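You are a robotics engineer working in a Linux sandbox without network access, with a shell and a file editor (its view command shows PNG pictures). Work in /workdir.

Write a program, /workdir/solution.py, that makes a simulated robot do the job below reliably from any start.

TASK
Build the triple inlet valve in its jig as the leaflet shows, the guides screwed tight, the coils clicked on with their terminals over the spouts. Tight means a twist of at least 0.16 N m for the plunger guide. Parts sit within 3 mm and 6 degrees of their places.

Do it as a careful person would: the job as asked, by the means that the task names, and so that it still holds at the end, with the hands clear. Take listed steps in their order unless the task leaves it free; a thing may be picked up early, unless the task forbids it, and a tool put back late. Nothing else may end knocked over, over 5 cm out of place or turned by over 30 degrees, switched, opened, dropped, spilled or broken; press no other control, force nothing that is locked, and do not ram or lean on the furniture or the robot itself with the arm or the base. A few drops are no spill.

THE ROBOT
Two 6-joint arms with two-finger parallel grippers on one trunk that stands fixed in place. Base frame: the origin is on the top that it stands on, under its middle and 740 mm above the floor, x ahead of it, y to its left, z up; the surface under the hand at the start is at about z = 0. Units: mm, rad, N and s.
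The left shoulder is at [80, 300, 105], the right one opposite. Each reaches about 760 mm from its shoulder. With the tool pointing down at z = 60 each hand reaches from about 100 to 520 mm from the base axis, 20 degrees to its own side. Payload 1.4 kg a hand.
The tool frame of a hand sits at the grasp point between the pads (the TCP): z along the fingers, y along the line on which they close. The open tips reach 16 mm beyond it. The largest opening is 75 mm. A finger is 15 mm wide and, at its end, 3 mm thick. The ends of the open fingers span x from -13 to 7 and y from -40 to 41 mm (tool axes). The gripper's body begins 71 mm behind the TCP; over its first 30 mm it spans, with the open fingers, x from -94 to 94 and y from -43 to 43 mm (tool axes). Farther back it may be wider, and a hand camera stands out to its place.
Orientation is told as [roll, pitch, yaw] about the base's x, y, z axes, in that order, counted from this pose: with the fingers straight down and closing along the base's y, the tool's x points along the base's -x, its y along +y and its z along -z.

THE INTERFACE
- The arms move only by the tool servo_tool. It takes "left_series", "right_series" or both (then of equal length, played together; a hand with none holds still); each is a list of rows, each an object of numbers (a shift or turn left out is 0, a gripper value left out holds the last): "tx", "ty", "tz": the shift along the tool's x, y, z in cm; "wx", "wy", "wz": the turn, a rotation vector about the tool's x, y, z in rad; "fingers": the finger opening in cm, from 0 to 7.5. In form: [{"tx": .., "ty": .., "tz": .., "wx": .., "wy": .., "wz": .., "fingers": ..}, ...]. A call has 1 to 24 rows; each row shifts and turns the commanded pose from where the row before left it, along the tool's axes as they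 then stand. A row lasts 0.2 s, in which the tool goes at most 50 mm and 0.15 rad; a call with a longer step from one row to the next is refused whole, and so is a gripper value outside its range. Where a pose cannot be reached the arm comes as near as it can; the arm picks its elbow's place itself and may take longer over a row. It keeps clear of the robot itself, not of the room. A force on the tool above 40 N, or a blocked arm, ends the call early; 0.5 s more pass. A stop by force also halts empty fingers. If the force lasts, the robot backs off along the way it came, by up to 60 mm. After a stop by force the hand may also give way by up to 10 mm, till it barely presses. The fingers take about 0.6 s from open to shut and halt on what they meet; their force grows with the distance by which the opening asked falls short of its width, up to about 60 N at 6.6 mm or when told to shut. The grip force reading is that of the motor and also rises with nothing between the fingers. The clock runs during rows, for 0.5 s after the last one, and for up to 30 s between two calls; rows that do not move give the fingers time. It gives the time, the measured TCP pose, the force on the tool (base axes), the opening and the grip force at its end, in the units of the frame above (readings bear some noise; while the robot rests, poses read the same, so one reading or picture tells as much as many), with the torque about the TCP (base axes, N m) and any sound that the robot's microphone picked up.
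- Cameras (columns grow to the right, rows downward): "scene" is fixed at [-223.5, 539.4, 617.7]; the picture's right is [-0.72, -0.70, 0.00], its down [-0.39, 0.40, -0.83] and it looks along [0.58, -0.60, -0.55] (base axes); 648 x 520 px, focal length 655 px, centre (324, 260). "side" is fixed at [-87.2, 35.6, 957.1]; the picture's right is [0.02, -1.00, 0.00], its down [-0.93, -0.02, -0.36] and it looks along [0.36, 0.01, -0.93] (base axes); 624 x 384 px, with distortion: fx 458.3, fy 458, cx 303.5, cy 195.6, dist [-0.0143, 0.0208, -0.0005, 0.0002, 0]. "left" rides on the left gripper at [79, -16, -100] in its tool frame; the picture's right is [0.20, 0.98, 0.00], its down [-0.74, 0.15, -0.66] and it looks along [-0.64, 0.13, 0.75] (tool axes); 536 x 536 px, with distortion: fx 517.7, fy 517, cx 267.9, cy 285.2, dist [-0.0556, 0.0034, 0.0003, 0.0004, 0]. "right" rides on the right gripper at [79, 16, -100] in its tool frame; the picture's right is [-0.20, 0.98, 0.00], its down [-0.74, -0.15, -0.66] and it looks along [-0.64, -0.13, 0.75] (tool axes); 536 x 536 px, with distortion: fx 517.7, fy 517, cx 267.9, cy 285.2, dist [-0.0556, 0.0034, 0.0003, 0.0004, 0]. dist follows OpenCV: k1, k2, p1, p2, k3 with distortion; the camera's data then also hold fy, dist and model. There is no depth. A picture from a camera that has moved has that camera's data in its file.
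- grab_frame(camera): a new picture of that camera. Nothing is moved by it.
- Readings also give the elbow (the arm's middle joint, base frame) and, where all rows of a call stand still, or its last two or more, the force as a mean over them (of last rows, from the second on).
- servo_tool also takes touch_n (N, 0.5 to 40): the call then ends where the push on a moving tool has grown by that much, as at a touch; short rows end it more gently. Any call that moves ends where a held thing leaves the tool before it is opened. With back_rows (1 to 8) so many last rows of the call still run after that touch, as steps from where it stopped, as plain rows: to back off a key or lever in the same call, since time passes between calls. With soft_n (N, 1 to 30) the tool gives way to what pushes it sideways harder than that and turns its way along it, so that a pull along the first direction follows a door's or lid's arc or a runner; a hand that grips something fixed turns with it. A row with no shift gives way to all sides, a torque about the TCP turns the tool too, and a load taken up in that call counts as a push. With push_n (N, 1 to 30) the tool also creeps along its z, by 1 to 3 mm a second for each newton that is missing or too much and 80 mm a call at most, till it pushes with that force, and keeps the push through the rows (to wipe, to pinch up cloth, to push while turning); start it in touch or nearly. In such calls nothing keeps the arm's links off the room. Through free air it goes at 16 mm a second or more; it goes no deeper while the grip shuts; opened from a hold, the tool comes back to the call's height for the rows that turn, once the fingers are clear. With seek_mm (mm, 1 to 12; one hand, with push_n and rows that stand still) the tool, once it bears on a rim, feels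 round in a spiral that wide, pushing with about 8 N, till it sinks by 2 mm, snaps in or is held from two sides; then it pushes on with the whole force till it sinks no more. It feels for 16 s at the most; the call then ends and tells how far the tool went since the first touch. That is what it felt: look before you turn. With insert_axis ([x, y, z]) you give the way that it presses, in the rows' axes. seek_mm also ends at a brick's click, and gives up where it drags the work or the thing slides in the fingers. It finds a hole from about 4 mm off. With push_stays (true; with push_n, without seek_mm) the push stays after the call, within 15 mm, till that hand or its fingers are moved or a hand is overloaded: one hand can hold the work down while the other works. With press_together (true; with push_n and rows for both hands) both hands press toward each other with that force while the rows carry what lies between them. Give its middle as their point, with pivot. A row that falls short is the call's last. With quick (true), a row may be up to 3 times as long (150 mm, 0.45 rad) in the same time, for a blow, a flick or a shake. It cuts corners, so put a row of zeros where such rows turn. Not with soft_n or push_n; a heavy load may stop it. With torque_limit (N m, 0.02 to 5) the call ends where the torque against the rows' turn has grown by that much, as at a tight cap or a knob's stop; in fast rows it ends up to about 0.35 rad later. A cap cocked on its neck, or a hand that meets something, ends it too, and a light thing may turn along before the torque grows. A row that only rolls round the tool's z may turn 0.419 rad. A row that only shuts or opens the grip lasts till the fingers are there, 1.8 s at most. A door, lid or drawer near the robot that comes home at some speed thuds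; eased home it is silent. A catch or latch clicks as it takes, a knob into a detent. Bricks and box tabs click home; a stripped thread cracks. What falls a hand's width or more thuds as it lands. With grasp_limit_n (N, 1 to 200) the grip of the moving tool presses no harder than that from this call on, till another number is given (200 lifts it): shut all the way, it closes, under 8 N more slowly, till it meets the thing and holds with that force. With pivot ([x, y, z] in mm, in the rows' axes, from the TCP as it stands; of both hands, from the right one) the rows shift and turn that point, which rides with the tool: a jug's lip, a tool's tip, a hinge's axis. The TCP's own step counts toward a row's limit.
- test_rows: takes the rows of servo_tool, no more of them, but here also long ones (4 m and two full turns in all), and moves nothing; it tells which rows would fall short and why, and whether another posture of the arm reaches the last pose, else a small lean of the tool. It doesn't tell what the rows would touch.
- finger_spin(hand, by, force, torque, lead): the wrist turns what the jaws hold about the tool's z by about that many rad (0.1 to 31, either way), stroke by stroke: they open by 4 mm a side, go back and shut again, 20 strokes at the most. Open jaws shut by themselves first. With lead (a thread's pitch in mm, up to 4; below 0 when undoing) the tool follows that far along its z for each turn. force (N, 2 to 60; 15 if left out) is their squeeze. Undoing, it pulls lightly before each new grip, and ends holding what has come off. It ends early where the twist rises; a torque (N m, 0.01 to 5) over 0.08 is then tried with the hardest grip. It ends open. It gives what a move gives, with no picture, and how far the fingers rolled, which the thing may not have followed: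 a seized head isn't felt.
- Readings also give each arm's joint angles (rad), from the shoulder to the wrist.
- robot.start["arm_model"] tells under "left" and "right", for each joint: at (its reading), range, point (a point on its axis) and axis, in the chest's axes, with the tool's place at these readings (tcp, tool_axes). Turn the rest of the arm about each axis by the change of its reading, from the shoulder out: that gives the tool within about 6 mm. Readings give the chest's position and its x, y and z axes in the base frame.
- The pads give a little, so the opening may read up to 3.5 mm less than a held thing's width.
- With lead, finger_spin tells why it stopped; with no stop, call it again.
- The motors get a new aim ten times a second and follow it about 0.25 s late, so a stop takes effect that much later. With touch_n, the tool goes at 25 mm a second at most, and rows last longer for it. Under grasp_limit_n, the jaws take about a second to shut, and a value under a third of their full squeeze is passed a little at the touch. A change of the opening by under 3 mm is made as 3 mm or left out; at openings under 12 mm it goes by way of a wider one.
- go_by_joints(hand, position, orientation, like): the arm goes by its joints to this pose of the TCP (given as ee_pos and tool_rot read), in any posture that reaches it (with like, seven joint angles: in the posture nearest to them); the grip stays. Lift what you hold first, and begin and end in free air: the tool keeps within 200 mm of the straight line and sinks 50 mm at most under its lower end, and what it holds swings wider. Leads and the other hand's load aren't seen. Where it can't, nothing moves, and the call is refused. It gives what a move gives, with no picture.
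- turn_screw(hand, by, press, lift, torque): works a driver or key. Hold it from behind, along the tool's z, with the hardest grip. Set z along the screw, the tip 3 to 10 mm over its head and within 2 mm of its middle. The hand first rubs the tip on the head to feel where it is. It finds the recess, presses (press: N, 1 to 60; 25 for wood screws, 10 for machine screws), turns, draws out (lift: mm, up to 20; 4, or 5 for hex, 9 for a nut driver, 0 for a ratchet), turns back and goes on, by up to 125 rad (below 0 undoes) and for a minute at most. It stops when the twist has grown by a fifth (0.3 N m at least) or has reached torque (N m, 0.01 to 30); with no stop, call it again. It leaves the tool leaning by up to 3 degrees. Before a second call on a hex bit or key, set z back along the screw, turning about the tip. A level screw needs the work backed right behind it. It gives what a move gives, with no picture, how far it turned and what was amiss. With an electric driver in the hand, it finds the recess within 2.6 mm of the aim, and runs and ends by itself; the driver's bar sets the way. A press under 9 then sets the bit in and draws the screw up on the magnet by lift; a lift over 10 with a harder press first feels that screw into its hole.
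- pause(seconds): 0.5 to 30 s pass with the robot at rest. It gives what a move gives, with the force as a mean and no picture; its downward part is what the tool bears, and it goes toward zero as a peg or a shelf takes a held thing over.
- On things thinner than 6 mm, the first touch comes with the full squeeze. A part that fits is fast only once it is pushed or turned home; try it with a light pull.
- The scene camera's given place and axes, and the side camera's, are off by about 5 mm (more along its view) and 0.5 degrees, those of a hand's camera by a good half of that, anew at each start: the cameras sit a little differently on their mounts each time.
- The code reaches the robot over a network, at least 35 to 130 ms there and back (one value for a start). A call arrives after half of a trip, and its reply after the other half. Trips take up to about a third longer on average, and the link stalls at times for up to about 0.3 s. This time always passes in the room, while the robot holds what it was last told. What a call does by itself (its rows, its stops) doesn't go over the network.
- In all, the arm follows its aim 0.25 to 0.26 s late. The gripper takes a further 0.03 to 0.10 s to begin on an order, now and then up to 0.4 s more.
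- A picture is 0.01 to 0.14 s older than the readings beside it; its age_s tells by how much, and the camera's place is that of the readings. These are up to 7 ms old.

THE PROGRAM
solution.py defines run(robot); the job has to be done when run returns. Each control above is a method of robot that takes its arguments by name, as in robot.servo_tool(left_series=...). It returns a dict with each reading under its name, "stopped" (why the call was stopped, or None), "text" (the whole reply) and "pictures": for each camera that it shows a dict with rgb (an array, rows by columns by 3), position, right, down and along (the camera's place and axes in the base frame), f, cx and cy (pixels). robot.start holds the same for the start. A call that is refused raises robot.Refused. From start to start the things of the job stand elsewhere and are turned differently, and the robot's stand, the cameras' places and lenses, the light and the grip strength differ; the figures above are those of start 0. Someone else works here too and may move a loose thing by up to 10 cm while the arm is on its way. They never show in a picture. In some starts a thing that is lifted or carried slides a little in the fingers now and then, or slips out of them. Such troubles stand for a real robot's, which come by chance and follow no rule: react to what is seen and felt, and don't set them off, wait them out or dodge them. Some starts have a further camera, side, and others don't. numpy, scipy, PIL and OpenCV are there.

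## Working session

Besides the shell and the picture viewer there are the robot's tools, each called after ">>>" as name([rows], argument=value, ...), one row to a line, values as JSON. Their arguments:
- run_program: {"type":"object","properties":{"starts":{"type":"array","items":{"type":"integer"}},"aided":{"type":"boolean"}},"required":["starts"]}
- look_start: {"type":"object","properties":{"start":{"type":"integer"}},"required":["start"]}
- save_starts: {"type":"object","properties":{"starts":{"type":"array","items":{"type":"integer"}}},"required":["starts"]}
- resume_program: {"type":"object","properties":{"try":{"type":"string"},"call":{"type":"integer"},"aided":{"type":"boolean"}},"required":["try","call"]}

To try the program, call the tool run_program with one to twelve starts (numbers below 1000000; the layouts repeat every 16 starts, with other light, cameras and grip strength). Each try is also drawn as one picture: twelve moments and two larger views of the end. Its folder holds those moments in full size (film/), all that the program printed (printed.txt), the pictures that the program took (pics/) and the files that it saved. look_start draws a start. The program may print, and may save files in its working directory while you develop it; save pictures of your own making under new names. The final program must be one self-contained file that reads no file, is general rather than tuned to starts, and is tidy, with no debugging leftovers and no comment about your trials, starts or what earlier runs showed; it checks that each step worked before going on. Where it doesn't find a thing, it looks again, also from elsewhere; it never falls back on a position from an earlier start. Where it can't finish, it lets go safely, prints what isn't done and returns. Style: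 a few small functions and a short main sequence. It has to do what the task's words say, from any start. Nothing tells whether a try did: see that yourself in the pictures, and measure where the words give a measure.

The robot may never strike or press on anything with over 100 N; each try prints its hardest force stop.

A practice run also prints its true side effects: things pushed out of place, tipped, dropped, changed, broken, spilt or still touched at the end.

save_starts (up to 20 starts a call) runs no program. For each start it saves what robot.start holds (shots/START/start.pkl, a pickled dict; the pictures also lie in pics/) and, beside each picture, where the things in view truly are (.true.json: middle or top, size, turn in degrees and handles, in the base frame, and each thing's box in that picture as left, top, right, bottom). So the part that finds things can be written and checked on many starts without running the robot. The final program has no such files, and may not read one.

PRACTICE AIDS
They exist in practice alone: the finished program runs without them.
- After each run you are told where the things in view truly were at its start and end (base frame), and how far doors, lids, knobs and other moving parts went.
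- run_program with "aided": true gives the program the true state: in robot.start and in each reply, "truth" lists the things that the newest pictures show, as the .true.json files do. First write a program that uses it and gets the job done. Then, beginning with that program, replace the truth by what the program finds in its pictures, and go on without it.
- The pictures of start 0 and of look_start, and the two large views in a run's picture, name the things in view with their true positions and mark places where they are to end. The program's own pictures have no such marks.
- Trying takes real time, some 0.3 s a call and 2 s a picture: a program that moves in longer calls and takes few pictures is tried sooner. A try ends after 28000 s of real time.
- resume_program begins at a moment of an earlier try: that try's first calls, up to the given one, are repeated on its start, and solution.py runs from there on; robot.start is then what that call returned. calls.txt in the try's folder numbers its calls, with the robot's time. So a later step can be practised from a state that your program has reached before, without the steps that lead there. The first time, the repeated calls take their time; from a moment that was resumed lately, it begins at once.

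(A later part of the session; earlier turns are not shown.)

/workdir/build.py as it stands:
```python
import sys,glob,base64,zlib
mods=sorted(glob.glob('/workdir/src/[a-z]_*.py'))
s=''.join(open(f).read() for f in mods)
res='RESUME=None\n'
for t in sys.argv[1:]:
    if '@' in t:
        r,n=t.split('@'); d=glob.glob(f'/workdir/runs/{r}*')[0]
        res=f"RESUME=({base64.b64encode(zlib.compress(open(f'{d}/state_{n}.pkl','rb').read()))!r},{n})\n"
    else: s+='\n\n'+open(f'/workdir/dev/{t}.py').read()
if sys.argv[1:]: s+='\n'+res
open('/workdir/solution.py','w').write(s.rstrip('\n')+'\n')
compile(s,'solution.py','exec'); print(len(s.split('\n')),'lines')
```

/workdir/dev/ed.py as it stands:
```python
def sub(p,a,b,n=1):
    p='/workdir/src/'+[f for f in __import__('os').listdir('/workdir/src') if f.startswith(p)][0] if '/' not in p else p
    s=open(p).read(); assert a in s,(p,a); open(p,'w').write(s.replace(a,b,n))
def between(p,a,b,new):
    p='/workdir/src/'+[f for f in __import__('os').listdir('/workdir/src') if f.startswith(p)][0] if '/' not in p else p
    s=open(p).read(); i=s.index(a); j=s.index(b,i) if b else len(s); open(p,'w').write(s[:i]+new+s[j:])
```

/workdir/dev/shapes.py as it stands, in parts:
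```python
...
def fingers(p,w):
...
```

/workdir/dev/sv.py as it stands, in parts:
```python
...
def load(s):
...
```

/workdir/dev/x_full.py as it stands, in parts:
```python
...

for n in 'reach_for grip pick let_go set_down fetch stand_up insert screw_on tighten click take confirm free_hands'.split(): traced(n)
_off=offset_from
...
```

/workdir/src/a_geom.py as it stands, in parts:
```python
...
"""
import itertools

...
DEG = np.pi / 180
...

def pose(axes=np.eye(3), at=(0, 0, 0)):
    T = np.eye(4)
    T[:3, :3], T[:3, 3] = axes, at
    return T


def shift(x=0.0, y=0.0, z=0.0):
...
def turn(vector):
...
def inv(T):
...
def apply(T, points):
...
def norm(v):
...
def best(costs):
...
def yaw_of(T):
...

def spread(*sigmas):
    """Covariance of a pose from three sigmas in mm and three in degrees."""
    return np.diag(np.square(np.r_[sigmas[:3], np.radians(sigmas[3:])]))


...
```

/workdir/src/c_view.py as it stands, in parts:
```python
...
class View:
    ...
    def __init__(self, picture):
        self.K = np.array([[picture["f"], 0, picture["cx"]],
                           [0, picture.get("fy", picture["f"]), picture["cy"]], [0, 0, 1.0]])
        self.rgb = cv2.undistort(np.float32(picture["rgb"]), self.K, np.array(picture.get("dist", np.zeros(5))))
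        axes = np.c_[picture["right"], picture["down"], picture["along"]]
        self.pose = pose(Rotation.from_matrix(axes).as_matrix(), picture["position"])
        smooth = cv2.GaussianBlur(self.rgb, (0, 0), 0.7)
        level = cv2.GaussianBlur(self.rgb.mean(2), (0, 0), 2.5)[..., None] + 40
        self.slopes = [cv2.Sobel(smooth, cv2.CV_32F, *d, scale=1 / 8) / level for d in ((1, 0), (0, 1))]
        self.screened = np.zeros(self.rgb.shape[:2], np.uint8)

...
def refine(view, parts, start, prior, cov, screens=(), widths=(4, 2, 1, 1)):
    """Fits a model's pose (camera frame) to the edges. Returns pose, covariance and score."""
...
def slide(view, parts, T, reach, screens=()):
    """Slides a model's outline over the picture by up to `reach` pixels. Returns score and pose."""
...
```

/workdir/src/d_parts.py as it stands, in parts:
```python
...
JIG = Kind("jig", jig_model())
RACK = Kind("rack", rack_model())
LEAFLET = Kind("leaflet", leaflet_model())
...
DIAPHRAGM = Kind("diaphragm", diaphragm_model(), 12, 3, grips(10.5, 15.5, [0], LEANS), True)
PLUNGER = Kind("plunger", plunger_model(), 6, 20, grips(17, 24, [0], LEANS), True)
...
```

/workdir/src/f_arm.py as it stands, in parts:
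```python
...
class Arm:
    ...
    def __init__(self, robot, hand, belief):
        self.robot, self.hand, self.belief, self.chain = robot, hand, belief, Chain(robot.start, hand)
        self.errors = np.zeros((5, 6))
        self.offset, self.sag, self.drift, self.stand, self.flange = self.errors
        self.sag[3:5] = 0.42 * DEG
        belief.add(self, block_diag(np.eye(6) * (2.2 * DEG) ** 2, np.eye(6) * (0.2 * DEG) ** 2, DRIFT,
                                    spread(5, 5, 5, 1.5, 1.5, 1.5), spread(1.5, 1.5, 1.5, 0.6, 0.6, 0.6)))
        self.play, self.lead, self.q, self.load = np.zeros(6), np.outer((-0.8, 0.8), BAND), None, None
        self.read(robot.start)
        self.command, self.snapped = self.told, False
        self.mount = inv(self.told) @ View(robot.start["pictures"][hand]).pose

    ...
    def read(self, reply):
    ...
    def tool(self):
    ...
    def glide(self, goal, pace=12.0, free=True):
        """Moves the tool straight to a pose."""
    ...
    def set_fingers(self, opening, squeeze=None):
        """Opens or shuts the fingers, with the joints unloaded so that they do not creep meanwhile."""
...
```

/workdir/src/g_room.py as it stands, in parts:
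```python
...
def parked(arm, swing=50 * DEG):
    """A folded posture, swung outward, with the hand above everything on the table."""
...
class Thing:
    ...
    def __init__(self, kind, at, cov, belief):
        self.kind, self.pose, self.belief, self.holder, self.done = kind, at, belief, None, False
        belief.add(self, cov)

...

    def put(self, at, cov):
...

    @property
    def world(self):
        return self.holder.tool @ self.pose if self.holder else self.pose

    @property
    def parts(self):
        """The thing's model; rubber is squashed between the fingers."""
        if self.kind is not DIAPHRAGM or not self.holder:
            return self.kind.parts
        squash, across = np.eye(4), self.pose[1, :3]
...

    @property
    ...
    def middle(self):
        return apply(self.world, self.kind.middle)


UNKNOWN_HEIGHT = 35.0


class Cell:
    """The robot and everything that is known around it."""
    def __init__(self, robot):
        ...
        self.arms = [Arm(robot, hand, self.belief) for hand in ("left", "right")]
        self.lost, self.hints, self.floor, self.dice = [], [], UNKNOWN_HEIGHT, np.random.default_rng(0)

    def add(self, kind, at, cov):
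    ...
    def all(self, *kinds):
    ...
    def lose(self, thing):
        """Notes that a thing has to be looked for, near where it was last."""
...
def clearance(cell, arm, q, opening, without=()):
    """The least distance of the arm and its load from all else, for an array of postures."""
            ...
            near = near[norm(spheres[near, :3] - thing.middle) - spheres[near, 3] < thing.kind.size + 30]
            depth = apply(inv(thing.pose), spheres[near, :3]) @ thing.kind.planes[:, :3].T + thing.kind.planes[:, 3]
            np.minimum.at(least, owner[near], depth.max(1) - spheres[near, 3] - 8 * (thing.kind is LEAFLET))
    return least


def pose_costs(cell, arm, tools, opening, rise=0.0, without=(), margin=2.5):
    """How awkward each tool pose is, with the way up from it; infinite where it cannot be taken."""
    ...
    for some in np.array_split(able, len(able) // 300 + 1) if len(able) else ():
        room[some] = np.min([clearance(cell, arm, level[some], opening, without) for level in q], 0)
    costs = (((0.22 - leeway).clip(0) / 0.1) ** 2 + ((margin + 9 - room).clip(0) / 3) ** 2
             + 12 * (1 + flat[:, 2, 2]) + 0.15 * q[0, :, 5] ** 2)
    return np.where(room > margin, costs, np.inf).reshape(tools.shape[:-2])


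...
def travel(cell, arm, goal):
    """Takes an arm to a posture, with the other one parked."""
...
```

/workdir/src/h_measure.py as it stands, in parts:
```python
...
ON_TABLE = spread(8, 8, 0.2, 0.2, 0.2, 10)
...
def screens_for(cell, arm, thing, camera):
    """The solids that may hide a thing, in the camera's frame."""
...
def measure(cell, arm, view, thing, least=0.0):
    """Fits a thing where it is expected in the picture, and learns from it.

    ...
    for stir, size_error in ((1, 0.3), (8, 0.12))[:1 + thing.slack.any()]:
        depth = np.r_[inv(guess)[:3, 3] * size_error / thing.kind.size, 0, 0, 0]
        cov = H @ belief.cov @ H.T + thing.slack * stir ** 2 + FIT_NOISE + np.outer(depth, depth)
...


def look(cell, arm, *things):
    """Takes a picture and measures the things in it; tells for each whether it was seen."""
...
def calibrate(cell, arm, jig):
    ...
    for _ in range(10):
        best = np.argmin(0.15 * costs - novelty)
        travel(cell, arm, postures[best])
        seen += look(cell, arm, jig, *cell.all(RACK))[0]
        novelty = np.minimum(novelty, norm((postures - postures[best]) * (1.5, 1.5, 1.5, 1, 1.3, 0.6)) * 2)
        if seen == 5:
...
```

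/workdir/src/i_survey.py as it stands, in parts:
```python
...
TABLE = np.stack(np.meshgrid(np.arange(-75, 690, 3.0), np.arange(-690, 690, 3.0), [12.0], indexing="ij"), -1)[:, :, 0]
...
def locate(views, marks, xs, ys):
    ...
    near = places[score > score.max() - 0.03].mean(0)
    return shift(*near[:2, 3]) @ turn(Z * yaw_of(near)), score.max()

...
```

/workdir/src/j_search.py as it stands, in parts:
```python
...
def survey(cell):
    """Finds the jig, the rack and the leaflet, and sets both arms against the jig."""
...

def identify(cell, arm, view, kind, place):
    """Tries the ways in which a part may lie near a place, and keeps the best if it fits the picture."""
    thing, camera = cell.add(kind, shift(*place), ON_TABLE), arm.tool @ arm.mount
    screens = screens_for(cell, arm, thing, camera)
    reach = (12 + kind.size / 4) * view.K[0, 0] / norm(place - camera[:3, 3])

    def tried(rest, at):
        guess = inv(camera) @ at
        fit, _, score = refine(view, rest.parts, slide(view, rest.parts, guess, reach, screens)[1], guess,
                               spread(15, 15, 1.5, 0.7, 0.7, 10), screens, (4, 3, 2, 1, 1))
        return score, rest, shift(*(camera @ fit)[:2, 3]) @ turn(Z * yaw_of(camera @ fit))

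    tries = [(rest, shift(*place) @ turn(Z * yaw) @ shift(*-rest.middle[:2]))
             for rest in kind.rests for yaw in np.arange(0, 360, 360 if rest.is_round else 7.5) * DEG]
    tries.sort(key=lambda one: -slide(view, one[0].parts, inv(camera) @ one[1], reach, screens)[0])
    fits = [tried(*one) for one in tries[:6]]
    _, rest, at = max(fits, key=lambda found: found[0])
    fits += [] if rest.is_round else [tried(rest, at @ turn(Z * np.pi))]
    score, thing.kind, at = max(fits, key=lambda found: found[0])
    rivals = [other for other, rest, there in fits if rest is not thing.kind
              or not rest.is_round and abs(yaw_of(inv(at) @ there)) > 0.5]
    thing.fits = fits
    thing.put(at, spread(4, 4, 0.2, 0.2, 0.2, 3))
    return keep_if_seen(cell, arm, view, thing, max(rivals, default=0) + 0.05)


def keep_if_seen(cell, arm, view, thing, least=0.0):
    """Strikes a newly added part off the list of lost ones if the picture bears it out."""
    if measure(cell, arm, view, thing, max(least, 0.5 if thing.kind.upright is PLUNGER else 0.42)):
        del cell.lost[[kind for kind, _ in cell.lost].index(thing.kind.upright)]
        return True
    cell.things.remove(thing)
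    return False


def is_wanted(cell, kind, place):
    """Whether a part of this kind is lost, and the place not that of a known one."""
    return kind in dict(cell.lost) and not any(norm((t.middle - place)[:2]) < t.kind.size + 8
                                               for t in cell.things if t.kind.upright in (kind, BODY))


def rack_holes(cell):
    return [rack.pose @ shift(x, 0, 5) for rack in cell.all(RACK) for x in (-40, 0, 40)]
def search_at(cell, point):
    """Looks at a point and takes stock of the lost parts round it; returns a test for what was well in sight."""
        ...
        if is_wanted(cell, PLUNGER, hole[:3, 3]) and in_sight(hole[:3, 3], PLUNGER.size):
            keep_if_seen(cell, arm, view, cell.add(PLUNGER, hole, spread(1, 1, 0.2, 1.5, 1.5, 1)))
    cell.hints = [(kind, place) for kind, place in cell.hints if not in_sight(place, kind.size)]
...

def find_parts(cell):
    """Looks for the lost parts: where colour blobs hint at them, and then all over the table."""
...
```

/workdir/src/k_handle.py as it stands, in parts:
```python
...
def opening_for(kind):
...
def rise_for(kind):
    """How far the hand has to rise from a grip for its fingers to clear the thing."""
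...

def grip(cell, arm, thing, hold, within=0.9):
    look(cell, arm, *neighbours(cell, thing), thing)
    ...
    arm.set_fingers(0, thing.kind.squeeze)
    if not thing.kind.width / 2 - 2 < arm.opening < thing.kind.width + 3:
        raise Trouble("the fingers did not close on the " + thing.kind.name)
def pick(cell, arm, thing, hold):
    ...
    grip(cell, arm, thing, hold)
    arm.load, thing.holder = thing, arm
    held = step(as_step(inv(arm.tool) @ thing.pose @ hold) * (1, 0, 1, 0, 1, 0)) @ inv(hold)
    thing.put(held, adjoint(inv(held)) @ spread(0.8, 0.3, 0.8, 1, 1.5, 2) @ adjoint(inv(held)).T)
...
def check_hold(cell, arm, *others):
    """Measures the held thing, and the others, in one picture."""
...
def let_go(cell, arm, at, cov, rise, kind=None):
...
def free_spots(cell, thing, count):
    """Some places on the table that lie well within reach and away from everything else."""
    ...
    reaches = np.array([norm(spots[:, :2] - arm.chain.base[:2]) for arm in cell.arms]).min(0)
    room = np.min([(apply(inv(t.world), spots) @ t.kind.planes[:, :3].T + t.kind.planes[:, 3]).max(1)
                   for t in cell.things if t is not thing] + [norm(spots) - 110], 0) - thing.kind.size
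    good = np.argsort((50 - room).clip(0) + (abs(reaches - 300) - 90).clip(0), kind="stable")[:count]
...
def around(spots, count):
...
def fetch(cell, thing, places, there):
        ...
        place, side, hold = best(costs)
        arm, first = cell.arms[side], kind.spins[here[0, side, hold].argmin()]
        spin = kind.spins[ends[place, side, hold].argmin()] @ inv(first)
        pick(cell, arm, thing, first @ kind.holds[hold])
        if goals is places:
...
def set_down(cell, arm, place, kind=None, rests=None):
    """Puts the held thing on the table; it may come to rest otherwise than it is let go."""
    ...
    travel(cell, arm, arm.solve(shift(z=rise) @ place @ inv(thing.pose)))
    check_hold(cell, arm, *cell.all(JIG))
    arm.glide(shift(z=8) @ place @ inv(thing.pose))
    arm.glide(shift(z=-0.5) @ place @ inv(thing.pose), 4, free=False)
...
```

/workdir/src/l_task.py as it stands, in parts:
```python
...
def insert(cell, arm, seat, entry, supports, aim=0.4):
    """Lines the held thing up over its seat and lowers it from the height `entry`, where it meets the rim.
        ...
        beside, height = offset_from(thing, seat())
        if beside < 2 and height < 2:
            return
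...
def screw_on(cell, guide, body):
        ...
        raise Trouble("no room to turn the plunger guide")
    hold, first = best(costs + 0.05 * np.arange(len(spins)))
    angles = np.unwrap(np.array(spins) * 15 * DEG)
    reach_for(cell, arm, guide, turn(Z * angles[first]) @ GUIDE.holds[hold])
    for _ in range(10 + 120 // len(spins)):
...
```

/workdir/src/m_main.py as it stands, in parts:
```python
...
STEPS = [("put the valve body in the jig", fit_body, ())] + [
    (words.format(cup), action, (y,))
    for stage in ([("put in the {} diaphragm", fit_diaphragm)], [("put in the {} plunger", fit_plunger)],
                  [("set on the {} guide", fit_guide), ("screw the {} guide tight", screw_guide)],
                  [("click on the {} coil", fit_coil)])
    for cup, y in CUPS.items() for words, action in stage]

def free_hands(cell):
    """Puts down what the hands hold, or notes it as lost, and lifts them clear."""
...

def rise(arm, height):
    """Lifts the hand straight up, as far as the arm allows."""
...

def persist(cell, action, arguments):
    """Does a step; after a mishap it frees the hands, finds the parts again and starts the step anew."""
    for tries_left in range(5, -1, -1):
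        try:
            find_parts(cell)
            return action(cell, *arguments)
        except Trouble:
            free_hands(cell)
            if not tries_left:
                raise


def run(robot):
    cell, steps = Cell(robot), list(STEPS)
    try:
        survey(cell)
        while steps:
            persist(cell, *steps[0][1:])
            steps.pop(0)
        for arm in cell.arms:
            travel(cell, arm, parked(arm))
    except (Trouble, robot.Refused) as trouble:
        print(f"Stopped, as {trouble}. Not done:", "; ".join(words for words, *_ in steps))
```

```bash
cd /workdir && python3 - <<'E'
exec(open('/workdir/dev/ed.py').read())
# 1 held diaphragm
sub('h_','''        depth = np.r_[inv(guess)[:3, 3] * size_error / thing.kind.size, 0, 0, 0]''',
'''        depth = np.r_[inv(guess)[:3, 3] * size_error * (3 if thing.squashed else 1) / thing.kind.size, 0, 0, 0]''')
sub('g_','''    @property
    def parts(self):
        """The thing's model; rubber is squashed between the fingers."""
        if self.kind is not DIAPHRAGM or not self.holder:
''','''    @property
    def squashed(self):
        return self.kind.upright is DIAPHRAGM and self.holder is not None

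    @property
    def parts(self):
        """The thing's model; rubber is squashed between the fingers."""
        if not self.squashed:
''')
sub('l_','if beside < 2 and height < 2:','if beside < 2 and height < 2.5:')
# 2 shunned postures
sub('f_','self.command, self.snapped = self.told, False','self.command, self.snapped, self.shunned = self.told, False, []')
sub('g_','''             + 12 * (1 + flat[:, 2, 2]) + 0.15 * q[0, :, 5] ** 2)
''','''             + 12 * (1 + flat[:, 2, 2]) + 0.15 * q[0, :, 5] ** 2
             + sum(25 * np.exp(-(norm(q - posture).min(0) / 0.4) ** 2) for posture in arm.shunned))
''')
sub('g_','''self.lost, self.hints, self.floor, self.dice = [], [], UNKNOWN_HEIGHT, np.random.default_rng(0)''',
'''self.lost, self.hints, self.failures = [], [], []
        self.floor, self.dice = UNKNOWN_HEIGHT, np.random.default_rng(0)''')
sub('m_','35 - 0','35')
E
grep -n "STEP fit_coil (55" -A60 runs/024_start9/log.txt | cut -c1-330 | head -50; grep -n "identify plunger guide" runs/024_start10/log.txt | cut -c1-200 | head
```

```text
1126:[ 723  1196s] STEP fit_coil (55.0,)
1127-[ 723  1196s] CHECKPOINT fit_coil
1128-[ 723  1196s] find_parts
1129-[ 723  1196s] take
1130-[ 723  1196s] fetch coil@[ 78. -63.  12.]
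1131-[ 723  1196s]  pick right coil@[ 78. -63.  12.]
1132-[ 723  1196s]   reach_for right coil@[ 78. -63.  12.]
1133-[ 724  1196s]      fingers 43.8 -> 43.7 0.0 crept [0.63 0.29 0.12]
1134-[ 727  1201s]      see coil ok s=0.62  (0.2 -1.1 -0.4 0.1 -0.0 -0.0)
1135-[ 728  1202s]      glide [ 78. -63.  46.] err (-0.4 -0.4 1.0 0.2 0.2 -0.1) F [-1.1, -0.4, 1.1]
1136-[ 729  1203s]      see coil ok s=0.60  (0.4 0.5 -0.2 0.2 0.0 0.3)
1137-[ 730  1204s]       >> servo_tool {} None right hand out of reach, approached as far as the arm can: row 2 (row 2: the arm would meet the robot's body; short by 4.0 mm and 0.0 rad)
1138-[ 730  1204s]    FOLLOW failed [ 1.5  -2.17  2.42  0.61 -0.03  0.03] -> [[ 1.5  -2.16  2.44  0.58 -0.03  0.03]
1139- [ 1.5  -2.15  2.46  0.56 -0.03  0.03]
1140- [ 1.5  -2.13  2.48  0.52 -0.03  0.03]
1141- [ 1.5  -2.12  2.5   0.49 -0.03  0.03]] at [ 1.5  -2.17  2.42  0.61 -0.03  0.03] [1.504, -0.597, 0.0, 2.662, 0.372, 1.606, 0.033]
1142-[ 730  1204s]    !! TROUBLE in reach_for : the hand could not go where it should
1143-[ 730  1204s]   !! TROUBLE in pick : the hand could not go where it should
1144-[ 730  1204s]  !! TROUBLE in fetch : the hand could not go where it should
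1145-[ 730  1204s] free_hands
1146-[ 731  1205s]    fingers 38.8 -> 38.8 0.2 crept [-0.69 -0.6  -1.3 ]
1147-[ 733  1207s]    fingers 75 -> 74.8 0.0 crept [ 0.31 -0.22 -0.09]
1148-[ 734  1207s]    fingers 52.7 -> 52.7 0.0 crept [ 1.72 -0.66 -0.57]
1149-[ 736  1210s]    fingers 75 -> 74.6 0.1 crept [ 0.74 -0.28  0.59]
1150-[ 736  1210s] find_parts
1151-[ 736  1210s] take
1152-[ 736  1210s] fetch coil@[ 78. -63.  12.]
1153-[ 736  1210s]  pick right coil@[ 78. -63.  12.]
1154-[ 736  1210s]   reach_for right coil@[ 78. -63.  12.]
1155-[ 737  1210s]      fingers 43.8 -> 43.7 0.1 crept [ 1.4  -0.29  0.51]
1156-[ 740  1213s]      see coil ok s=0.63  (-0.1 1.0 -0.1 0.1 -0.0 0.1)
1157-[ 741  1214s]      glide [ 78. -62.  46.] err (1.8 -1.9 0.2 -0.4 -0.1 -0.4) F [0.4, 0.1, 2.1]
1158-[ 742  1215s]      see coil ok s=0.62  (-0.0 -0.1 -0.1 -0.0 0.0 0.1)
1159-[ 743  1216s]       >> servo_tool {} None right hand out of reach, approached as far as the arm can: row 2 (row 2: the arm would meet the robot's body; short by 4.0 mm and 0.0 rad)
1160-[ 743  1216s]    FOLLOW failed [ 1.5  -2.17  2.42  0.62 -0.03  0.02] -> [[ 1.51 -2.16  2.44  0.59 -0.03  0.03]
1161- [ 1.51 -2.15  2.46  0.56 -0.03  0.03]
1162- [ 1.51 -2.13  2.48  0.53 -0.03  0.03]
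1163- [ 1.51 -2.12  2.5   0.49 -0.03  0.03]] at [ 1.5  -2.17  2.42  0.62 -0.04  0.03] [1.503, -0.595, 0.0, 2.66, 0.38, 1.606, 0.024]
1164-[ 743  1216s]    !! TROUBLE in reach_for : the hand could not go where it should
1165-[ 743  1216s]   !! TROUBLE in pick : the hand could not go where it should
1166-[ 743  1216s]  !! TROUBLE in fetch : the hand could not go where it should
1167-[ 743  1216s] free_hands
1168-[ 744  1216s]    fingers 75 -> 74.8 0.1 crept [-0.14 -0.18 -0.19]
1169-[ 746  1218s]    fingers 75 -> 74.8 0.1 crept [ 0.13 -0.13  0.01]
1170-[ 747  1219s]    fingers 52.7 -> 52.7 0.0 crept [ 1.47  0.29 -0.71]
1171-[ 749  1221s]    fingers 75 -> 74.6 0.1 crept [ 0.94 -0.03 -0.91]
1172-[ 749  1221s] find_parts
1173-[ 749  1221s] take
1174-[ 749  1221s] fetch coil@[ 78. -63.  12.]
1175-[ 749  1221s]  pick right coil@[ 78. -63.  12.]
45:[  50    67s]   identify plunger guide [426. -15.   0.] True 0.4s ['0.62@1:7', '0.61@1:7', '0.21@1:-114', '0.19@1:-171']
53:[  52    70s]   identify plunger guide [ 231. -132.    0.] True 0.6s ['0.42@1:-46', '0.29@1:163', '0.29@1:-169', '0.26@1:-179', '0.21@1:129']
61:[  56    76s]   identify plunger guide [ 165. -369.    0.] True 0.4s ['0.62@1:25', '0.61@1:25', '0.41@1:29', '0.21@0:-0', '0.20@1:-154', '0.19@1:12']
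```

```bash
cd /workdir && python3 - <<'E'
exec(open('/workdir/dev/ed.py').read())
# 3 leaning parts
between('j_','def identify(','def is_wanted(','''def identify(cell, arm, view, kind, place):
    """Tries the ways in which a part may lie near a place, and keeps the best if it fits the picture."""
    thing, camera = cell.add(kind, shift(*place), ON_TABLE), arm.tool @ arm.mount
    screens = screens_for(cell, arm, thing, camera)
    reach = (12 + kind.size / 4) * view.K[0, 0] / norm(place - camera[:3, 3])

    def tried(rest, at, cov=spread(15, 15, 1.5, 0.7, 0.7, 10)):
        guess = inv(camera) @ at
        fit, _, score = refine(view, rest.parts, slide(view, rest.parts, guess, reach, screens)[1], guess,
                               cov, screens, (4, 3, 2, 1, 1))
        return score, rest, camera @ fit

    tries = [(rest, shift(*place) @ turn(Z * yaw) @ shift(*-rest.middle[:2]))
             for rest in kind.rests for yaw in np.arange(0, 360, 360 if rest.is_round else 7.5) * DEG]
    tries.sort(key=lambda one: -slide(view, one[0].parts, inv(camera) @ one[1], reach, screens)[0])
    fits = [tried(*one) for one in tries[:6]]
    _, rest, at = max(fits, key=first)
    fits += [] if rest.is_round else [tried(rest, level(at) @ turn(Z * np.pi))]
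    score, thing.kind, at = max(fits, key=first)
    rivals = [other for other, rest, there in fits if rest is not thing.kind
              or not rest.is_round and abs(yaw_of(inv(at) @ there)) > 0.5]
    thing.fits = fits
    leaning = max((tried(thing.kind, level(at) @ shift(z=2) @ turn(Y * tilt * DEG), spread(15, 15, 3, 4, 8, 10))
                   for tilt in (-10, 0, 10)), key=first)
    if leaning[0] > score + 0.08:
        thing.put(leaning[2], spread(4, 4, 2, 3, 3, 3))
    else:
        thing.put(level(at), spread(4, 4, 0.2, 0.2, 0.2, 3))
    return keep_if_seen(cell, arm, view, thing, max(max(rivals, default=0) + 0.05, 0.5 if kind is PLUNGER else 0.42))


def keep_if_seen(cell, arm, view, thing, least):
    """Strikes a newly added part off the list of lost ones if the picture bears it out."""
    if measure(cell, arm, view, thing, least):
        del cell.lost[[kind for kind, _ in cell.lost].index(thing.kind.upright)]
        return True
    cell.things.remove(thing)
    return False


''')
sub('j_','spread(1, 1, 0.2, 1.5, 1.5, 1)))','spread(1, 1, 0.2, 1.5, 1.5, 1)), 0.43)')
sub('a_','''def spread(''','''def level(T):
    """The pose that stands flat on the table under T."""
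    return shift(*T[:2, 3]) @ turn(Z * yaw_of(T))


def first(items):
    return items[0]


def spread(''')
sub('i_','return shift(*near[:2, 3]) @ turn(Z * yaw_of(near)), score.max()','return level(near), score.max()')
sub('h_','key=lambda found: found[0])','key=first)')
sub('c_','''        level = cv2.GaussianBlur(self.rgb.mean(2), (0, 0), 2.5)[..., None] + 40
        self.slopes = [cv2.Sobel(smooth, cv2.CV_32F, *d, scale=1 / 8) / level for d in ((1, 0), (0, 1))]''',
'''        light = cv2.GaussianBlur(self.rgb.mean(2), (0, 0), 2.5)[..., None] + 40
        self.slopes = [cv2.Sobel(smooth, cv2.CV_32F, *d, scale=1 / 8) / light for d in ((1, 0), (0, 1))]''')
sub('g_','clearance(cell, arm, level[some], opening, without) for level in q]','clearance(cell, arm, row[some], opening, without) for row in q]')
sub('k_','''        arm, first = cell.arms[side], kind.spins[here[0, side, hold].argmin()]
        spin = kind.spins[ends[place, side, hold].argmin()] @ inv(first)
        pick(cell, arm, thing, first @ kind.holds[hold])''','''        arm, start = cell.arms[side], kind.spins[here[0, side, hold].argmin()]
        spin = kind.spins[ends[place, side, hold].argmin()] @ inv(start)
        pick(cell, arm, thing, start @ kind.holds[hold])''')
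sub('l_','''    hold, first = best(costs + 0.05 * np.arange(len(spins)))''','''    hold, start = best(costs + 0.05 * np.arange(len(spins)))''')
sub('l_','angles[first]','angles[start]')
sub('h_','''        best = np.argmin(0.15 * costs - novelty)
        travel(cell, arm, postures[best])
        seen += look(cell, arm, jig, *cell.all(RACK))[0]
        novelty = np.minimum(novelty, norm((postures - postures[best]) * (1.5, 1.5, 1.5, 1, 1.3, 0.6)) * 2)''',
'''        posture = postures[np.argmin(0.15 * costs - novelty)]
        travel(cell, arm, posture)
        seen += bool(look(cell, arm, jig, *cell.all(RACK))[0])
        novelty = np.minimum(novelty, norm((postures - posture) * (1.5, 1.5, 1.5, 1, 1.3, 0.6)) * 2)''')
# put away
sub('k_','''    arm.load, thing.holder = thing, arm
''','''    arm.load, thing.holder, thing.source = thing, arm, thing.pose
''')
sub('g_','''        self.kind, self.pose, self.belief, self.holder, self.done = kind, at, belief, None, False
''','''        self.kind, self.pose, self.source, self.belief = kind, at, at, belief
        self.holder, self.done = None, False
''')
sub('k_','''    check_hold(cell, arm, *cell.all(JIG))
    arm.glide(shift(z=8)''','''    look(cell, arm, thing, *cell.all(JIG))
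    arm.glide(shift(z=8)''')
between('m_','def free_hands(','def rise(','''def put_away(cell, arm):
    """Puts the held thing back where it came from, or on a free spot."""
    thing = arm.load
    spots = list(thing.source @ thing.kind.spins)
    spots += [] if thing.kind is PLUNGER else around(free_spots(cell, thing, 8), 12)
    rise(arm, 40)
    costs = pose_costs(cell, arm, spots @ inv(thing.pose), opening_for(thing.kind), 50, [thing], -3)
    spot = spots[np.argmin(costs)]
    if thing.kind is PLUNGER:
        insert(cell, arm, lambda: spot, 11, cell.all(RACK))
        let_go(cell, arm, spot, spread(1, 1, 0.2, 1.5, 1.5, 1), rise_for(PLUNGER))
    else:
        set_down(cell, arm, spot)


def free_hands(cell):
    """Puts down what the hands hold, or notes it as lost, and lifts them clear."""
    for arm in cell.arms:
        for _ in range(3):
            if arm.load and is_gripped(arm, arm.load.kind):
                with contextlib.suppress(Trouble):
                    put_away(cell, arm)
        if arm.load:
            cell.lose(arm.load)
            arm.load = None
        if arm.tool[2, 3] < 130:
            arm.set_fingers(min(75, arm.opening + 9))
            rise(arm, 50)
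        arm.set_fingers(75)


''')
sub('k_','''def grip(cell''','''def is_gripped(arm, kind):
    return kind.width / 2 - 1.5 < arm.opening < kind.width + 3


def grip(cell''')
sub('k_','if not thing.kind.width / 2 - 2 < arm.opening < thing.kind.width + 3:','if not is_gripped(arm, thing.kind):')
sub('a_','import itertools','import contextlib\nimport itertools')
between('m_','def persist(',None,'''def persist(cell, action, arguments):
    """Does a step; after a mishap it frees the hands, finds the parts again and starts the step otherwise."""
    for arm in cell.arms:
        arm.shunned = []
    for tries_left in range(7, -1, -1):
        try:
            find_parts(cell)
            return action(cell, *arguments)
        except Trouble as trouble:
            for arm in cell.arms:
                arm.shunned += [arm.q] * (norm(arm.q - parked(arm)) > 0.2)
            free_hands(cell)
            if isinstance(trouble, Missing) or not tries_left:
                raise


def run(robot):
    cell, steps = Cell(robot), list(STEPS)
    try:
        survey(cell)
        while steps:
            persist(cell, *steps[0][1:])
            steps.pop(0)
    except (Trouble, robot.Refused) as trouble:
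        print(f"Stopped, as {trouble}. Not done:", "; ".join(words for words, *_ in steps))
    for arm in cell.arms:
        with contextlib.suppress(Trouble):
            travel(cell, arm, parked(arm))
''')
sub('a_','''def pose(axes''','''class Missing(Trouble):
    """A part that no search has found."""


def pose(axes''')
between('j_','def find_parts(',None,'''def comb_table(cell):
    """Looks for the lost parts: where colour blobs hint at them, and then all over the table."""
    unseen = [place * (1, 1, 0) for place in TABLE[25::22, 10::22].reshape(-1, 3)]
    cell.hints += 9 * [(PLUNGER, hole[:3, 3]) for hole in rack_holes(cell)]
    cell.hints += cell.lost
    cell.failures, cell.floor = [], UNKNOWN_HEIGHT
    while cell.lost and unseen:
        hints = [place for kind, place in cell.hints if is_wanted(cell, kind, place)]
        if hints:
            point = max(hints, key=lambda place: np.sum(norm(hints - place) < 30))
        else:
            point = min(unseen, key=lambda place: norm(place - cell.lost[0][1]))
        try:
            in_sight = search_at(cell, point)
        except Unreachable:
            cell.hints = [hint for hint in cell.hints if norm(hint[1] - point) > 30]
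            unseen = [place for place in unseen if norm(place - point) > 30]
        else:
            unseen = [place for place in unseen if not in_sight(place)]


def find_parts(cell):
    for _ in range(2):
        if cell.lost:
            comb_table(cell)
    if cell.lost:
        raise Missing("a " + cell.lost[0][0].name + " is nowhere to be seen")
    cell.floor, cell.hints = 0.0, []


''')
E
grep -h ">>" runs/0*/log.txt | sed 's/.*>> //' | sed 's/[0-9.]\+/N/g' | cut -c1-150 | sort | uniq -c | sort -rn | head -20; grep -h "fingers 0 ->" runs/024*/log.txt | awk '{print $(NF-5)}' | sort -n | head -20 | tr '\n' ' '
```

```text
     31 servo_tool {} None left joints allow a turn about the tool's z of: [N, -N]
     22 servo_tool {} None right joints allow a turn about the tool's z of: [N, -N]
      6 servo_tool {} None right hand out of reach, approached as far as the arm can: row N (row N: the arm would meet the robot's body; short by N mm and N r
      4 servo_tool {} stopped in row N (right hand): the held thing left the tool; the commanded pose is now the measured one stopped in row N (right hand): t
      4 servo_tool {'torque_limit': N} stopped in row N (right hand): the torque grew by the amount asked; the commanded pose is now the measured one stopped 
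      3 servo_tool {} None left hand out of reach, approached as far as the arm can: row N (row N: joint N at its end (N is at the shoulder); short by N mm an
      3 servo_tool {} None heard: snap
      2 servo_tool {'torque_limit': N} stopped in row N (left hand): the torque grew by the amount asked; the commanded pose is now the measured one stopped i
      1 servo_tool {} None right joints allow a turn about the tool's z of: [N, N]
      1 servo_tool {'grasp_limit_n': N} None right joints allow a turn about the tool's z of: [N, -N]
      1 servo_tool {'grasp_limit_n': N} None left joints allow a turn about the tool's z of: [N, -N]
      1 finger_spin {'hand': 'right', 'by': N, 'force': N, 'torque': N, 'lead': N} the jaws are shut, and hold nothing fingers rolled: N | strokes: N | stoppe
      1 finger_spin {'hand': 'right', 'by': N, 'force': N, 'torque': N, 'lead': N} the grip shut on nothing fingers rolled: N | strokes: N | stopped: the grip
      1 finger_spin {'hand': 'right', 'by': N, 'force': N, 'torque': N, 'lead': N} None fingers rolled: N | strokes: N
crept crept crept crept crept crept 6.3 6.6 7.3 8.1 8.2 8.8 18.4 18.9 19.0 19.0 19.1 19.1 19.1 19.4 
```

```bash
cd /workdir && grep -n -B6 -A4 "held thing left" runs/0*/log.txt | cut -c1-260
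```

```text
runs/016_start9/log.txt-100-[ 596   205s]   see plunger g ok s=0.64  (0.2 0.2 1.5 -0.1 0.0 0.0)
runs/016_start9/log.txt-101-[ 596   205s] z [ -0.74 -55.26  25.7 ]
runs/016_start9/log.txt-102-[ 603   208s]   settle (0.2 -1.3 0.4 0.1 0.0 -0.4) -> (0.2 -0.0 -0.6 -0.8 0.3 0.2) 7
runs/016_start9/log.txt-103-[ 604   210s]   fingers 0 -> 19.8 11.6 crept [-0.76 -0.7   0.1 ]
runs/016_start9/log.txt-104-[ 605   211s] TRUTH [('plunger guide', [304.0, -56.0, 60.0], -122.0, 0)]
runs/016_start9/log.txt-105-[ 606   215s]   tq [-0.02, -0.02, 0.05] F [-2.1, -0.7, -0.5] lag [ -9.94   6.72  17.71 -14.22  -4.4    9.05] 19.7 [0.01 3.36 1.1 ]
runs/016_start9/log.txt:106:[ 607   220s]    >> servo_tool {} stopped in row 12 (right hand): the held thing left the tool; the commanded pose is now the measured one stopped in row 12 (right hand): the held thing left the tool; the commanded pose is now the m
runs/016_start9/log.txt-107-[ 607   220s]   tq [0.04, -0.01, -0.01] F [0.1, -0.4, -0.1] lag [0. 0. 0. 0. 0. 0.] 0.0 [16.07  8.64  1.3 ]
runs/016_start9/log.txt-108-[ 608   224s]   tq [0.03, 0.12, 0.05] F [5.4, 0.5, 3.1] lag [15.65  6.59 18.04 11.55 12.11 -5.78] 0.0 [10.87 -1.07  1.16]
runs/016_start9/log.txt-109-[ 609   225s]   fingers 29.5 -> 28.8 0.1 crept [11.8   3.04  3.84]
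runs/016_start9/log.txt-110-[ 610   226s] TRUTH [('valve body', [302.0, 0.0, 28.0], -90.0, 7), ('plunger guide', [299.0, -55.0, 63.0], -121.0, 7)]
--
runs/016_start9/log.txt-115-[ 613   235s] z [ -0.05 -55.2   25.83]
runs/016_start9/log.txt-116-[ 621   242s]   settle (6.9 -5.5 -1.3 -0.6 -1.1 -1.1) -> (-1.2 -0.2 -1.6 0.3 -0.1 0.2) 8
runs/016_start9/log.txt-117-[ 622   244s]   fingers 0 -> 19.7 11.9 crept [0.33 0.25 0.02]
runs/016_start9/log.txt-118-[ 623   245s] TRUTH [('plunger guide', [304.0, -56.0, 60.0], -121.0, 0)]
runs/016_start9/log.txt-119-[ 624   250s]   tq [0.03, -0.11, 0.03] F [-2.4, -1.8, -0.2] lag [-5.   14.38 -4.08 -0.7  -4.45 11.5 ] 19.9 [ 0.11  0.18 -1.38]
runs/016_start9/log.txt-120-[ 625   254s]   tq [0.03, 0.01, -0.01] F [5.6, 3.4, 2.8] lag [ 0.72  4.85 12.37 17.29  7.16 11.8 ] 18.2 [ 8.14  2.39 -0.17]
runs/016_start9/log.txt:121:[ 626   258s]    >> servo_tool {} stopped in row 8 (right hand): the held thing left the tool; the commanded pose is now the measured one stopped in row 8 (right hand): the held thing left the tool; the commanded pose is now the mea
runs/016_start9/log.txt-122-[ 626   258s]   tq [-0.01, 0.0, 0.04] F [0.9, -0.4, 0.2] lag [0. 0. 0. 0. 0. 0.] 0.0 [14.36 -7.61  0.09]
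runs/016_start9/log.txt-123-[ 627   259s]   fingers 29.5 -> 28.9 0.0 crept [ 4.94  3.68 -0.03]
runs/016_start9/log.txt-124-[ 628   259s] TRUTH [('valve body', [303.0, 0.0, 25.0], -90.0, 0), ('plunger guide', [304.0, -55.0, 60.0], -124.0, 0)]
runs/016_start9/log.txt-125-[ 628   259s] CHECKPOINT stroke
--
runs/016_start9/log.txt-141-[ 644   300s]   see plunger g ok s=0.59 WIDE (0.6 2.8 2.4 0.1 0.1 0.0)
runs/016_start9/log.txt-142-[ 644   300s] z [ -0.64 -54.99  24.56]
runs/016_start9/log.txt-143-[ 649   306s]   settle (8.6 -6.4 -0.1 -0.3 -1.5 -0.6) -> (-0.2 0.2 -0.1 0.6 -0.4 0.4) 5
runs/016_start9/log.txt-144-[ 650   308s]   fingers 0 -> 19.3 9.1 crept [-0.56 -0.72 -0.06]
runs/016_start9/log.txt-145-[ 651   308s] TRUTH [('plunger guide', [304.0, -55.0, 60.0], -126.0, 0)]
runs/016_start9/log.txt-146-[ 652   313s]   tq [-0.08, 0.0, 0.09] F [0.3, 2.6, 4.0] lag [ -7.96  15.53   5.88  16.71 -16.04  22.35] 17.2 [1.33 9.58 0.11]
runs/016_start9/log.txt:147:[ 653   316s]    >> servo_tool {} stopped in row 7 (right hand): the held thing left the tool; the commanded pose is now the measured one stopped in row 7 (right hand): the held thing left the tool; the commanded pose is now the mea
runs/016_start9/log.txt-148-[ 653   316s]   tq [0.01, -0.02, 0.01] F [0.2, 0.3, 0.3] lag [0. 0. 0. 0. 0. 0.] 0.0 [13.07 14.78  0.45]
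runs/016_start9/log.txt-149-[ 654   320s]   tq [-0.01, 0.01, 0.07] F [4.9, 1.8, 4.0] lag [ 9.93 -1.73 23.36 29.17  3.88  6.21] 0.0 [11.93  6.33  1.55]
runs/016_start9/log.txt-150-[ 655   322s]   fingers 29.5 -> 28.7 0.1 crept [12.2   4.08  3.8 ]
runs/016_start9/log.txt-151-[ 656   322s] TRUTH [('valve body', [302.0, -1.0, 27.0], -90.0, 6), ('plunger guide', [300.0, -56.0, 62.0], -125.0, 6)]
--
runs/016_start9/log.txt-156-[ 659   332s] z [ -2.02 -53.77  22.19]
runs/016_start9/log.txt-157-[ 667   340s]   settle (2.9 -1.3 2.2 -0.0 -0.6 -1.0) -> (1.7 -0.0 1.6 -0.0 -0.0 0.0) 8
runs/016_start9/log.txt-158-[ 668   342s]   fingers 0 -> 19.4 10.5 crept [0.72 0.46 0.48]
runs/016_start9/log.txt-159-[ 669   342s] TRUTH [('plunger guide', [306.0, -55.0, 60.0], -126.0, 0)]
runs/016_start9/log.txt-160-[ 670   347s]   tq [-0.02, -0.09, 0.12] F [-2.5, -2.4, 2.7] lag [ -4.19  19.14  14.31 -15.86  12.04  23.91] 20.3 [0.31 0.93 1.88]
runs/016_start9/log.txt-161-[ 671   351s]   tq [0.05, 0.01, 0.05] F [3.3, 1.4, 4.5] lag [ 2.92 -1.12 33.35 -2.32 18.56 18.46] 19.3 [7.42 2.86 2.73]
runs/016_start9/log.txt:162:[ 672   354s]    >> servo_tool {} stopped in row 10 (right hand): the held thing left the tool; the commanded pose is now the measured one stopped in row 10 (right hand): the held thing left the tool; the commanded pose is now the m
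runs/016_start9/log.txt-163-[ 672   354s]   tq [-0.04, 0.0, 0.02] F [0.2, -1.5, -0.8] lag [0. 0. 0. 0. 0. 0.] 0.0 [ 12.77 -10.3    3.45]
runs/016_start9/log.txt-164-[ 673   355s]   fingers 29.5 -> 29.0 0.0 crept [ 0.03  0.3  -0.53]
runs/016_start9/log.txt-165-[ 674   356s] TRUTH [('valve body', [303.0, 1.0, 25.0], -90.0, 0), ('plunger guide', [304.0, -54.0, 60.0], -128.0, 0)]
runs/016_start9/log.txt-166-[ 674   356s] CHECKPOINT stroke
```

```bash
cd /workdir && python3 - <<'E'
exec(open('/workdir/dev/ed.py').read())
sub('g_','''        return apply(self.world, self.kind.middle)
''','''        return apply(self.world, self.kind.middle)

    def distance(self, points):
        """How far points lie outside the thing's hull, at the least."""
        return (apply(inv(self.world), points) @ self.kind.planes[:, :3].T + self.kind.planes[:, 3]).max(-1)
''')
sub('g_','''            depth = apply(inv(thing.pose), spheres[near, :3]) @ thing.kind.planes[:, :3].T + thing.kind.planes[:, 3]
            np.minimum.at(least, owner[near], depth.max(1) - spheres[near, 3] - 8 * (thing.kind is LEAFLET))''',
'''            gaps = thing.distance(spheres[near, :3]) - spheres[near, 3] - 8 * (thing.kind is LEAFLET)
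            np.minimum.at(least, owner[near], gaps)''')
sub('k_','''    room = np.min([(apply(inv(t.world), spots) @ t.kind.planes[:, :3].T + t.kind.planes[:, 3]).max(1)
                   for t in cell.things if t is not thing] + [norm(spots) - 110], 0) - thing.kind.size''',
'''    room = np.min([t.distance(spots) for t in cell.things if t is not thing] + [norm(spots) - 110], 0) - thing.kind.size''')
between('j_','''    return kind in dict(cell.lost) and not any(''','def rack_holes','''    return kind in dict(cell.lost) and all(thing.distance(place + 9 * Z) > 14 * (thing.kind.upright is kind)
                                           for thing in cell.things if thing.kind.squeeze)


''')
sub('/workdir/dev/x_full.py',"confirm free_hands'","confirm free_hands put_away comb_table'")
E
python3 build.py x_log x_full
```

```text
1814 lines
```

>>> run_program(starts=[42,32,40])

```text
start 42: the program ran to its end; ended at 1303 s after 637 calls; force stops 0; side effects: none; picture: runs/025_start42/film.png
truly, at the start (base frame, mm): valve body middle [175.0, 102.0, 17.0], turned -165.0 degrees; diaphragm middle [176.0, -20.0, 10.0], turned 155.0 degrees; plunger middle [275.0, -265.0, 20.0], turned -90.0 degrees; diaphragm middle [227.0, 203.0, 10.0], turned -49.0 degrees; plunger middle [315.0, -265.0, 20.0], turned -90.0 degrees; diaphragm middle [365.0, 42.0, 10.0], turned 91.0 degrees; plunger middle [355.0, -265.0, 20.0], turned -90.0 degrees; plunger guide middle [441.0, -12.0, 14.0], turned 8.0 degrees; coil middle [397.0, -195.0, 12.0], turned 155.0 degrees; plunger guide middle [242.0, -143.0, 17.0], turned -48.0 degrees; coil middle [394.0, -361.0, 12.0], turned -23.0 degrees; plunger guide middle [177.0, -356.0, 14.0], turned 25.0 degrees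; coil middle [251.0, -493.0, 12.0], turned -70.0 degrees; leaflet middle [661.0, -29.0, 133.0], turned -87.0 degrees
truly, at the end (base frame, mm): valve body middle [304.0, -100.0, 25.0], turned -91.0 degrees; diaphragm middle [305.0, -45.0, 44.0], turned 119.0 degrees; diaphragm middle [305.0, -100.0, 44.0], turned 173.0 degrees; diaphragm middle [304.0, -155.0, 44.0], turned 53.0 degrees; plunger guide middle [305.0, -100.0, 60.0], turned -25.0 degrees; coil middle [397.0, -195.0, 12.0], turned 155.0 degrees; plunger guide middle [306.0, -45.0, 60.0], turned 143.0 degrees; coil middle [394.0, -361.0, 12.0], turned -23.0 degrees; plunger guide middle [304.0, -155.0, 60.0], turned -133.0 degrees
CRASH

start 32: the program ran to its end; ended at 1653 s after 773 calls; force stops 0; side effects: none; picture: runs/025_start32/film.png
truly, at the start (base frame, mm): valve body middle [411.0, 148.0, 17.0], turned 88.0 degrees; diaphragm middle [306.0, 261.0, 10.0], turned 57.0 degrees; plunger middle [225.0, -215.0, 20.0], turned -90.0 degrees; diaphragm middle [341.0, 316.0, 10.0], turned 179.0 degrees; plunger middle [265.0, -215.0, 20.0], turned -90.0 degrees; diaphragm middle [85.0, -32.0, 10.0], turned 27.0 degrees; plunger guide middle [2.0, -111.0, 14.0], turned 14.0 degrees; coil middle [375.0, -294.0, 12.0], turned 89.0 degrees; plunger guide middle [343.0, 16.0, 14.0], turned -43.0 degrees; coil middle [105.0, -134.0, 12.0], turned -143.0 degrees; plunger guide middle [148.0, -72.0, 14.0], turned -95.0 degrees; coil middle [253.0, -328.0, 12.0], turned 144.0 degrees; leaflet middle [601.0, -79.0, 133.0], turned -91.0 degrees
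truly, at the end (base frame, mm): valve body middle [254.0, -50.0, 25.0], turned -90.0 degrees; diaphragm middle [255.0, 5.0, 44.0], turned 19.0 degrees; diaphragm middle [255.0, -50.0, 44.0], turned 117.0 degrees; diaphragm middle [254.0, -105.0, 44.0], turned -11.0 degrees; plunger guide middle [255.0, -50.0, 60.0], turned 59.0 degrees; coil middle [249.0, 5.0, 71.0], turned -90.0 degrees; plunger guide middle [256.0, 5.0, 60.0], turned -176.0 degrees; coil middle [249.0, -50.0, 71.0], turned -91.0 degrees; plunger guide middle [255.0, -105.0, 60.0], turned 10.0 degrees; coil middle [248.0, -105.0, 71.0], turned -91.0 degrees

start 40: the program ran to its end; ended at 311 s after 141 calls; force stops 0; side effects: none; picture: runs/025_start40/film.png
truly, at the start (base frame, mm): valve body middle [30.0, 473.0, 17.0], turned 152.0 degrees; diaphragm middle [316.0, 237.0, 10.0], turned 172.0 degrees; diaphragm middle [5.0, 228.0, 10.0], turned 106.0 degrees; plunger middle [215.0, 35.0, 20.0], turned -90.0 degrees; diaphragm middle [302.0, 300.0, 10.0], turned 43.0 degrees; plunger middle [255.0, 35.0, 20.0], turned -90.0 degrees; plunger guide middle [457.0, -153.0, 14.0], turned -46.0 degrees; coil middle [113.0, -3.0, 12.0], turned -141.0 degrees; plunger guide middle [370.0, -190.0, 14.0], turned -49.0 degrees; coil middle [321.0, -31.0, 12.0], turned -39.0 degrees; plunger guide middle [134.0, -115.0, 14.0], turned -140.0 degrees; coil middle [316.0, 150.0, 12.0], turned 24.0 degrees; leaflet middle [466.0, 283.0, 133.0], turned -91.0 degrees
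truly, at the end (base frame, mm): valve body middle [203.0, 199.0, 25.0], turned -90.0 degrees; diaphragm middle [204.0, 144.0, 44.0], turned -156.0 degrees; plunger middle [175.0, 35.0, 20.0], turned -90.0 degrees; diaphragm middle [5.0, 228.0, 10.0], turned 106.0 degrees; plunger middle [215.0, 35.0, 20.0], turned -90.0 degrees; diaphragm middle [302.0, 300.0, 10.0], turned 43.0 degrees; plunger middle [255.0, 35.0, 20.0], turned -90.0 degrees; plunger guide middle [457.0, -153.0, 14.0], turned -46.0 degrees; coil middle [113.0, -3.0, 12.0], turned -141.0 degrees; plunger guide middle [370.0, -190.0, 14.0], turned -49.0 degrees; coil middle [321.0, -31.0, 12.0], turned -39.0 degrees; plunger guide middle [134.0, -115.0, 14.0], turned -140.0 degrees; coil middle [297.0, 88.0, 12.0], turned 17.0 degrees
CRASH
```

```bash
cd /workdir; for s in 42 32 40; do echo == $s; grep -E "STEP|TROUBLE|>>|END" runs/025_start$s/log.txt | grep -v "torque grew" | cut -c1-210; grep -A25 Traceback runs/025_start$s/log.txt | tail -8; done
```

```text
== 42
[  46    65s] STEP fit_body ()
[  95   135s] STEP fit_diaphragm (-55.0,)
[ 118   167s] STEP fit_diaphragm (0.0,)
[ 145   207s] STEP fit_diaphragm (55.0,)
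[ 174   243s] STEP fit_plunger (-55.0,)
[ 208   276s] STEP fit_plunger (0.0,)
[ 233   305s] STEP fit_plunger (55.0,)
[ 263   339s] STEP fit_guide (-55.0,)
[ 315   406s] STEP screw_guide (-55.0,)
[ 381   561s] STEP fit_guide (0.0,)
[ 461   680s] STEP screw_guide (0.0,)
[ 524   847s] STEP fit_guide (55.0,)
[ 577   928s] STEP screw_guide (55.0,)
[ 632  1094s] STEP fit_coil (-55.0,)
[ 637  1101s]    !! TROUBLE in reach_for : the coil is not where it was
[ 637  1101s]   !! TROUBLE in pick : the coil is not where it was
[ 637  1101s]  !! TROUBLE in fetch : the coil is not where it was
    note('STEP',action.__name__,arguments); _S['cell']=cell; checkpoint(cell,action.__name__); r=_persist(cell,action,arguments); return r
[ 637  1101s] END
    note('STEP',action.__name__,arguments); _S['cell']=cell; checkpoint(cell,action.__name__); r=_persist(cell,action,arguments); return r
                                                                                                 ~~~~~~~~^^^^^^^^^^^^^^^^^^^^^^^
  File "solution.py", line 1658, in persist
    arm.shunned += [arm.q] * (norm(arm.q - parked(arm)) > 0.2)
                   ~~~~~~~~^~~~~~~~~~~~~~~~~~~~~~~~~~~~~~~~~~~
TypeError: can't multiply sequence by non-int of type 'numpy.bool'

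[ 637  1101s] END
== 32
[  45    64s] STEP fit_body ()
[  63    96s]    !! TROUBLE in search_at : a place on the table cannot be seen
[ 100   149s] STEP fit_diaphragm (-55.0,)
[ 129   189s] STEP fit_diaphragm (0.0,)
[ 153   223s] STEP fit_diaphragm (55.0,)
[ 184   262s] STEP fit_plunger (-55.0,)
[ 211   293s] STEP fit_plunger (0.0,)
[ 238   324s] STEP fit_plunger (55.0,)
[ 268   354s] STEP fit_guide (-55.0,)
[ 346   465s] STEP screw_guide (-55.0,)
[ 408   626s] STEP fit_guide (0.0,)
[ 481   747s] STEP screw_guide (0.0,)
[ 534   909s] STEP fit_guide (55.0,)
[ 588   993s] STEP screw_guide (55.0,)
[ 643  1169s] STEP fit_coil (-55.0,)
[ 686  1237s]     >> servo_tool {} None heard: snap
[ 689  1241s] STEP fit_coil (0.0,)
[ 730  1305s]     >> servo_tool {} None heard: snap
[ 733  1310s] STEP fit_coil (55.0,)
[ 766  1368s]     >> servo_tool {} None heard: snap
[ 773  1380s] END
== 40
[  48    69s] STEP fit_body ()
[  54    79s]    !! TROUBLE in search_at : a place on the table cannot be seen
[ 109   162s] STEP fit_diaphragm (-55.0,)
[ 138   200s] STEP fit_diaphragm (0.0,)
[ 141   203s]       >> servo_tool {} None left hand out of reach, approached as far as the arm can: row 7 (row 7: the arm would meet the robot's body; short by 19.0 mm and 0.087 rad)
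[ 141   203s]    !! TROUBLE in reach_for : the arm was stopped on its way
[ 141   203s]   !! TROUBLE in pick : the arm was stopped on its way
[ 141   203s]  !! TROUBLE in fetch : the arm was stopped on its way
    note('STEP',action.__name__,arguments); _S['cell']=cell; checkpoint(cell,action.__name__); r=_persist(cell,action,arguments); return r
[ 141   203s] END
    note('STEP',action.__name__,arguments); _S['cell']=cell; checkpoint(cell,action.__name__); r=_persist(cell,action,arguments); return r
                                                                                                 ~~~~~~~~^^^^^^^^^^^^^^^^^^^^^^^
  File "solution.py", line 1658, in persist
    arm.shunned += [arm.q] * (norm(arm.q - parked(arm)) > 0.2)
                   ~~~~~~~~^~~~~~~~~~~~~~~~~~~~~~~~~~~~~~~~~~~
TypeError: can't multiply sequence by non-int of type 'numpy.bool'

[ 141   203s] END
```

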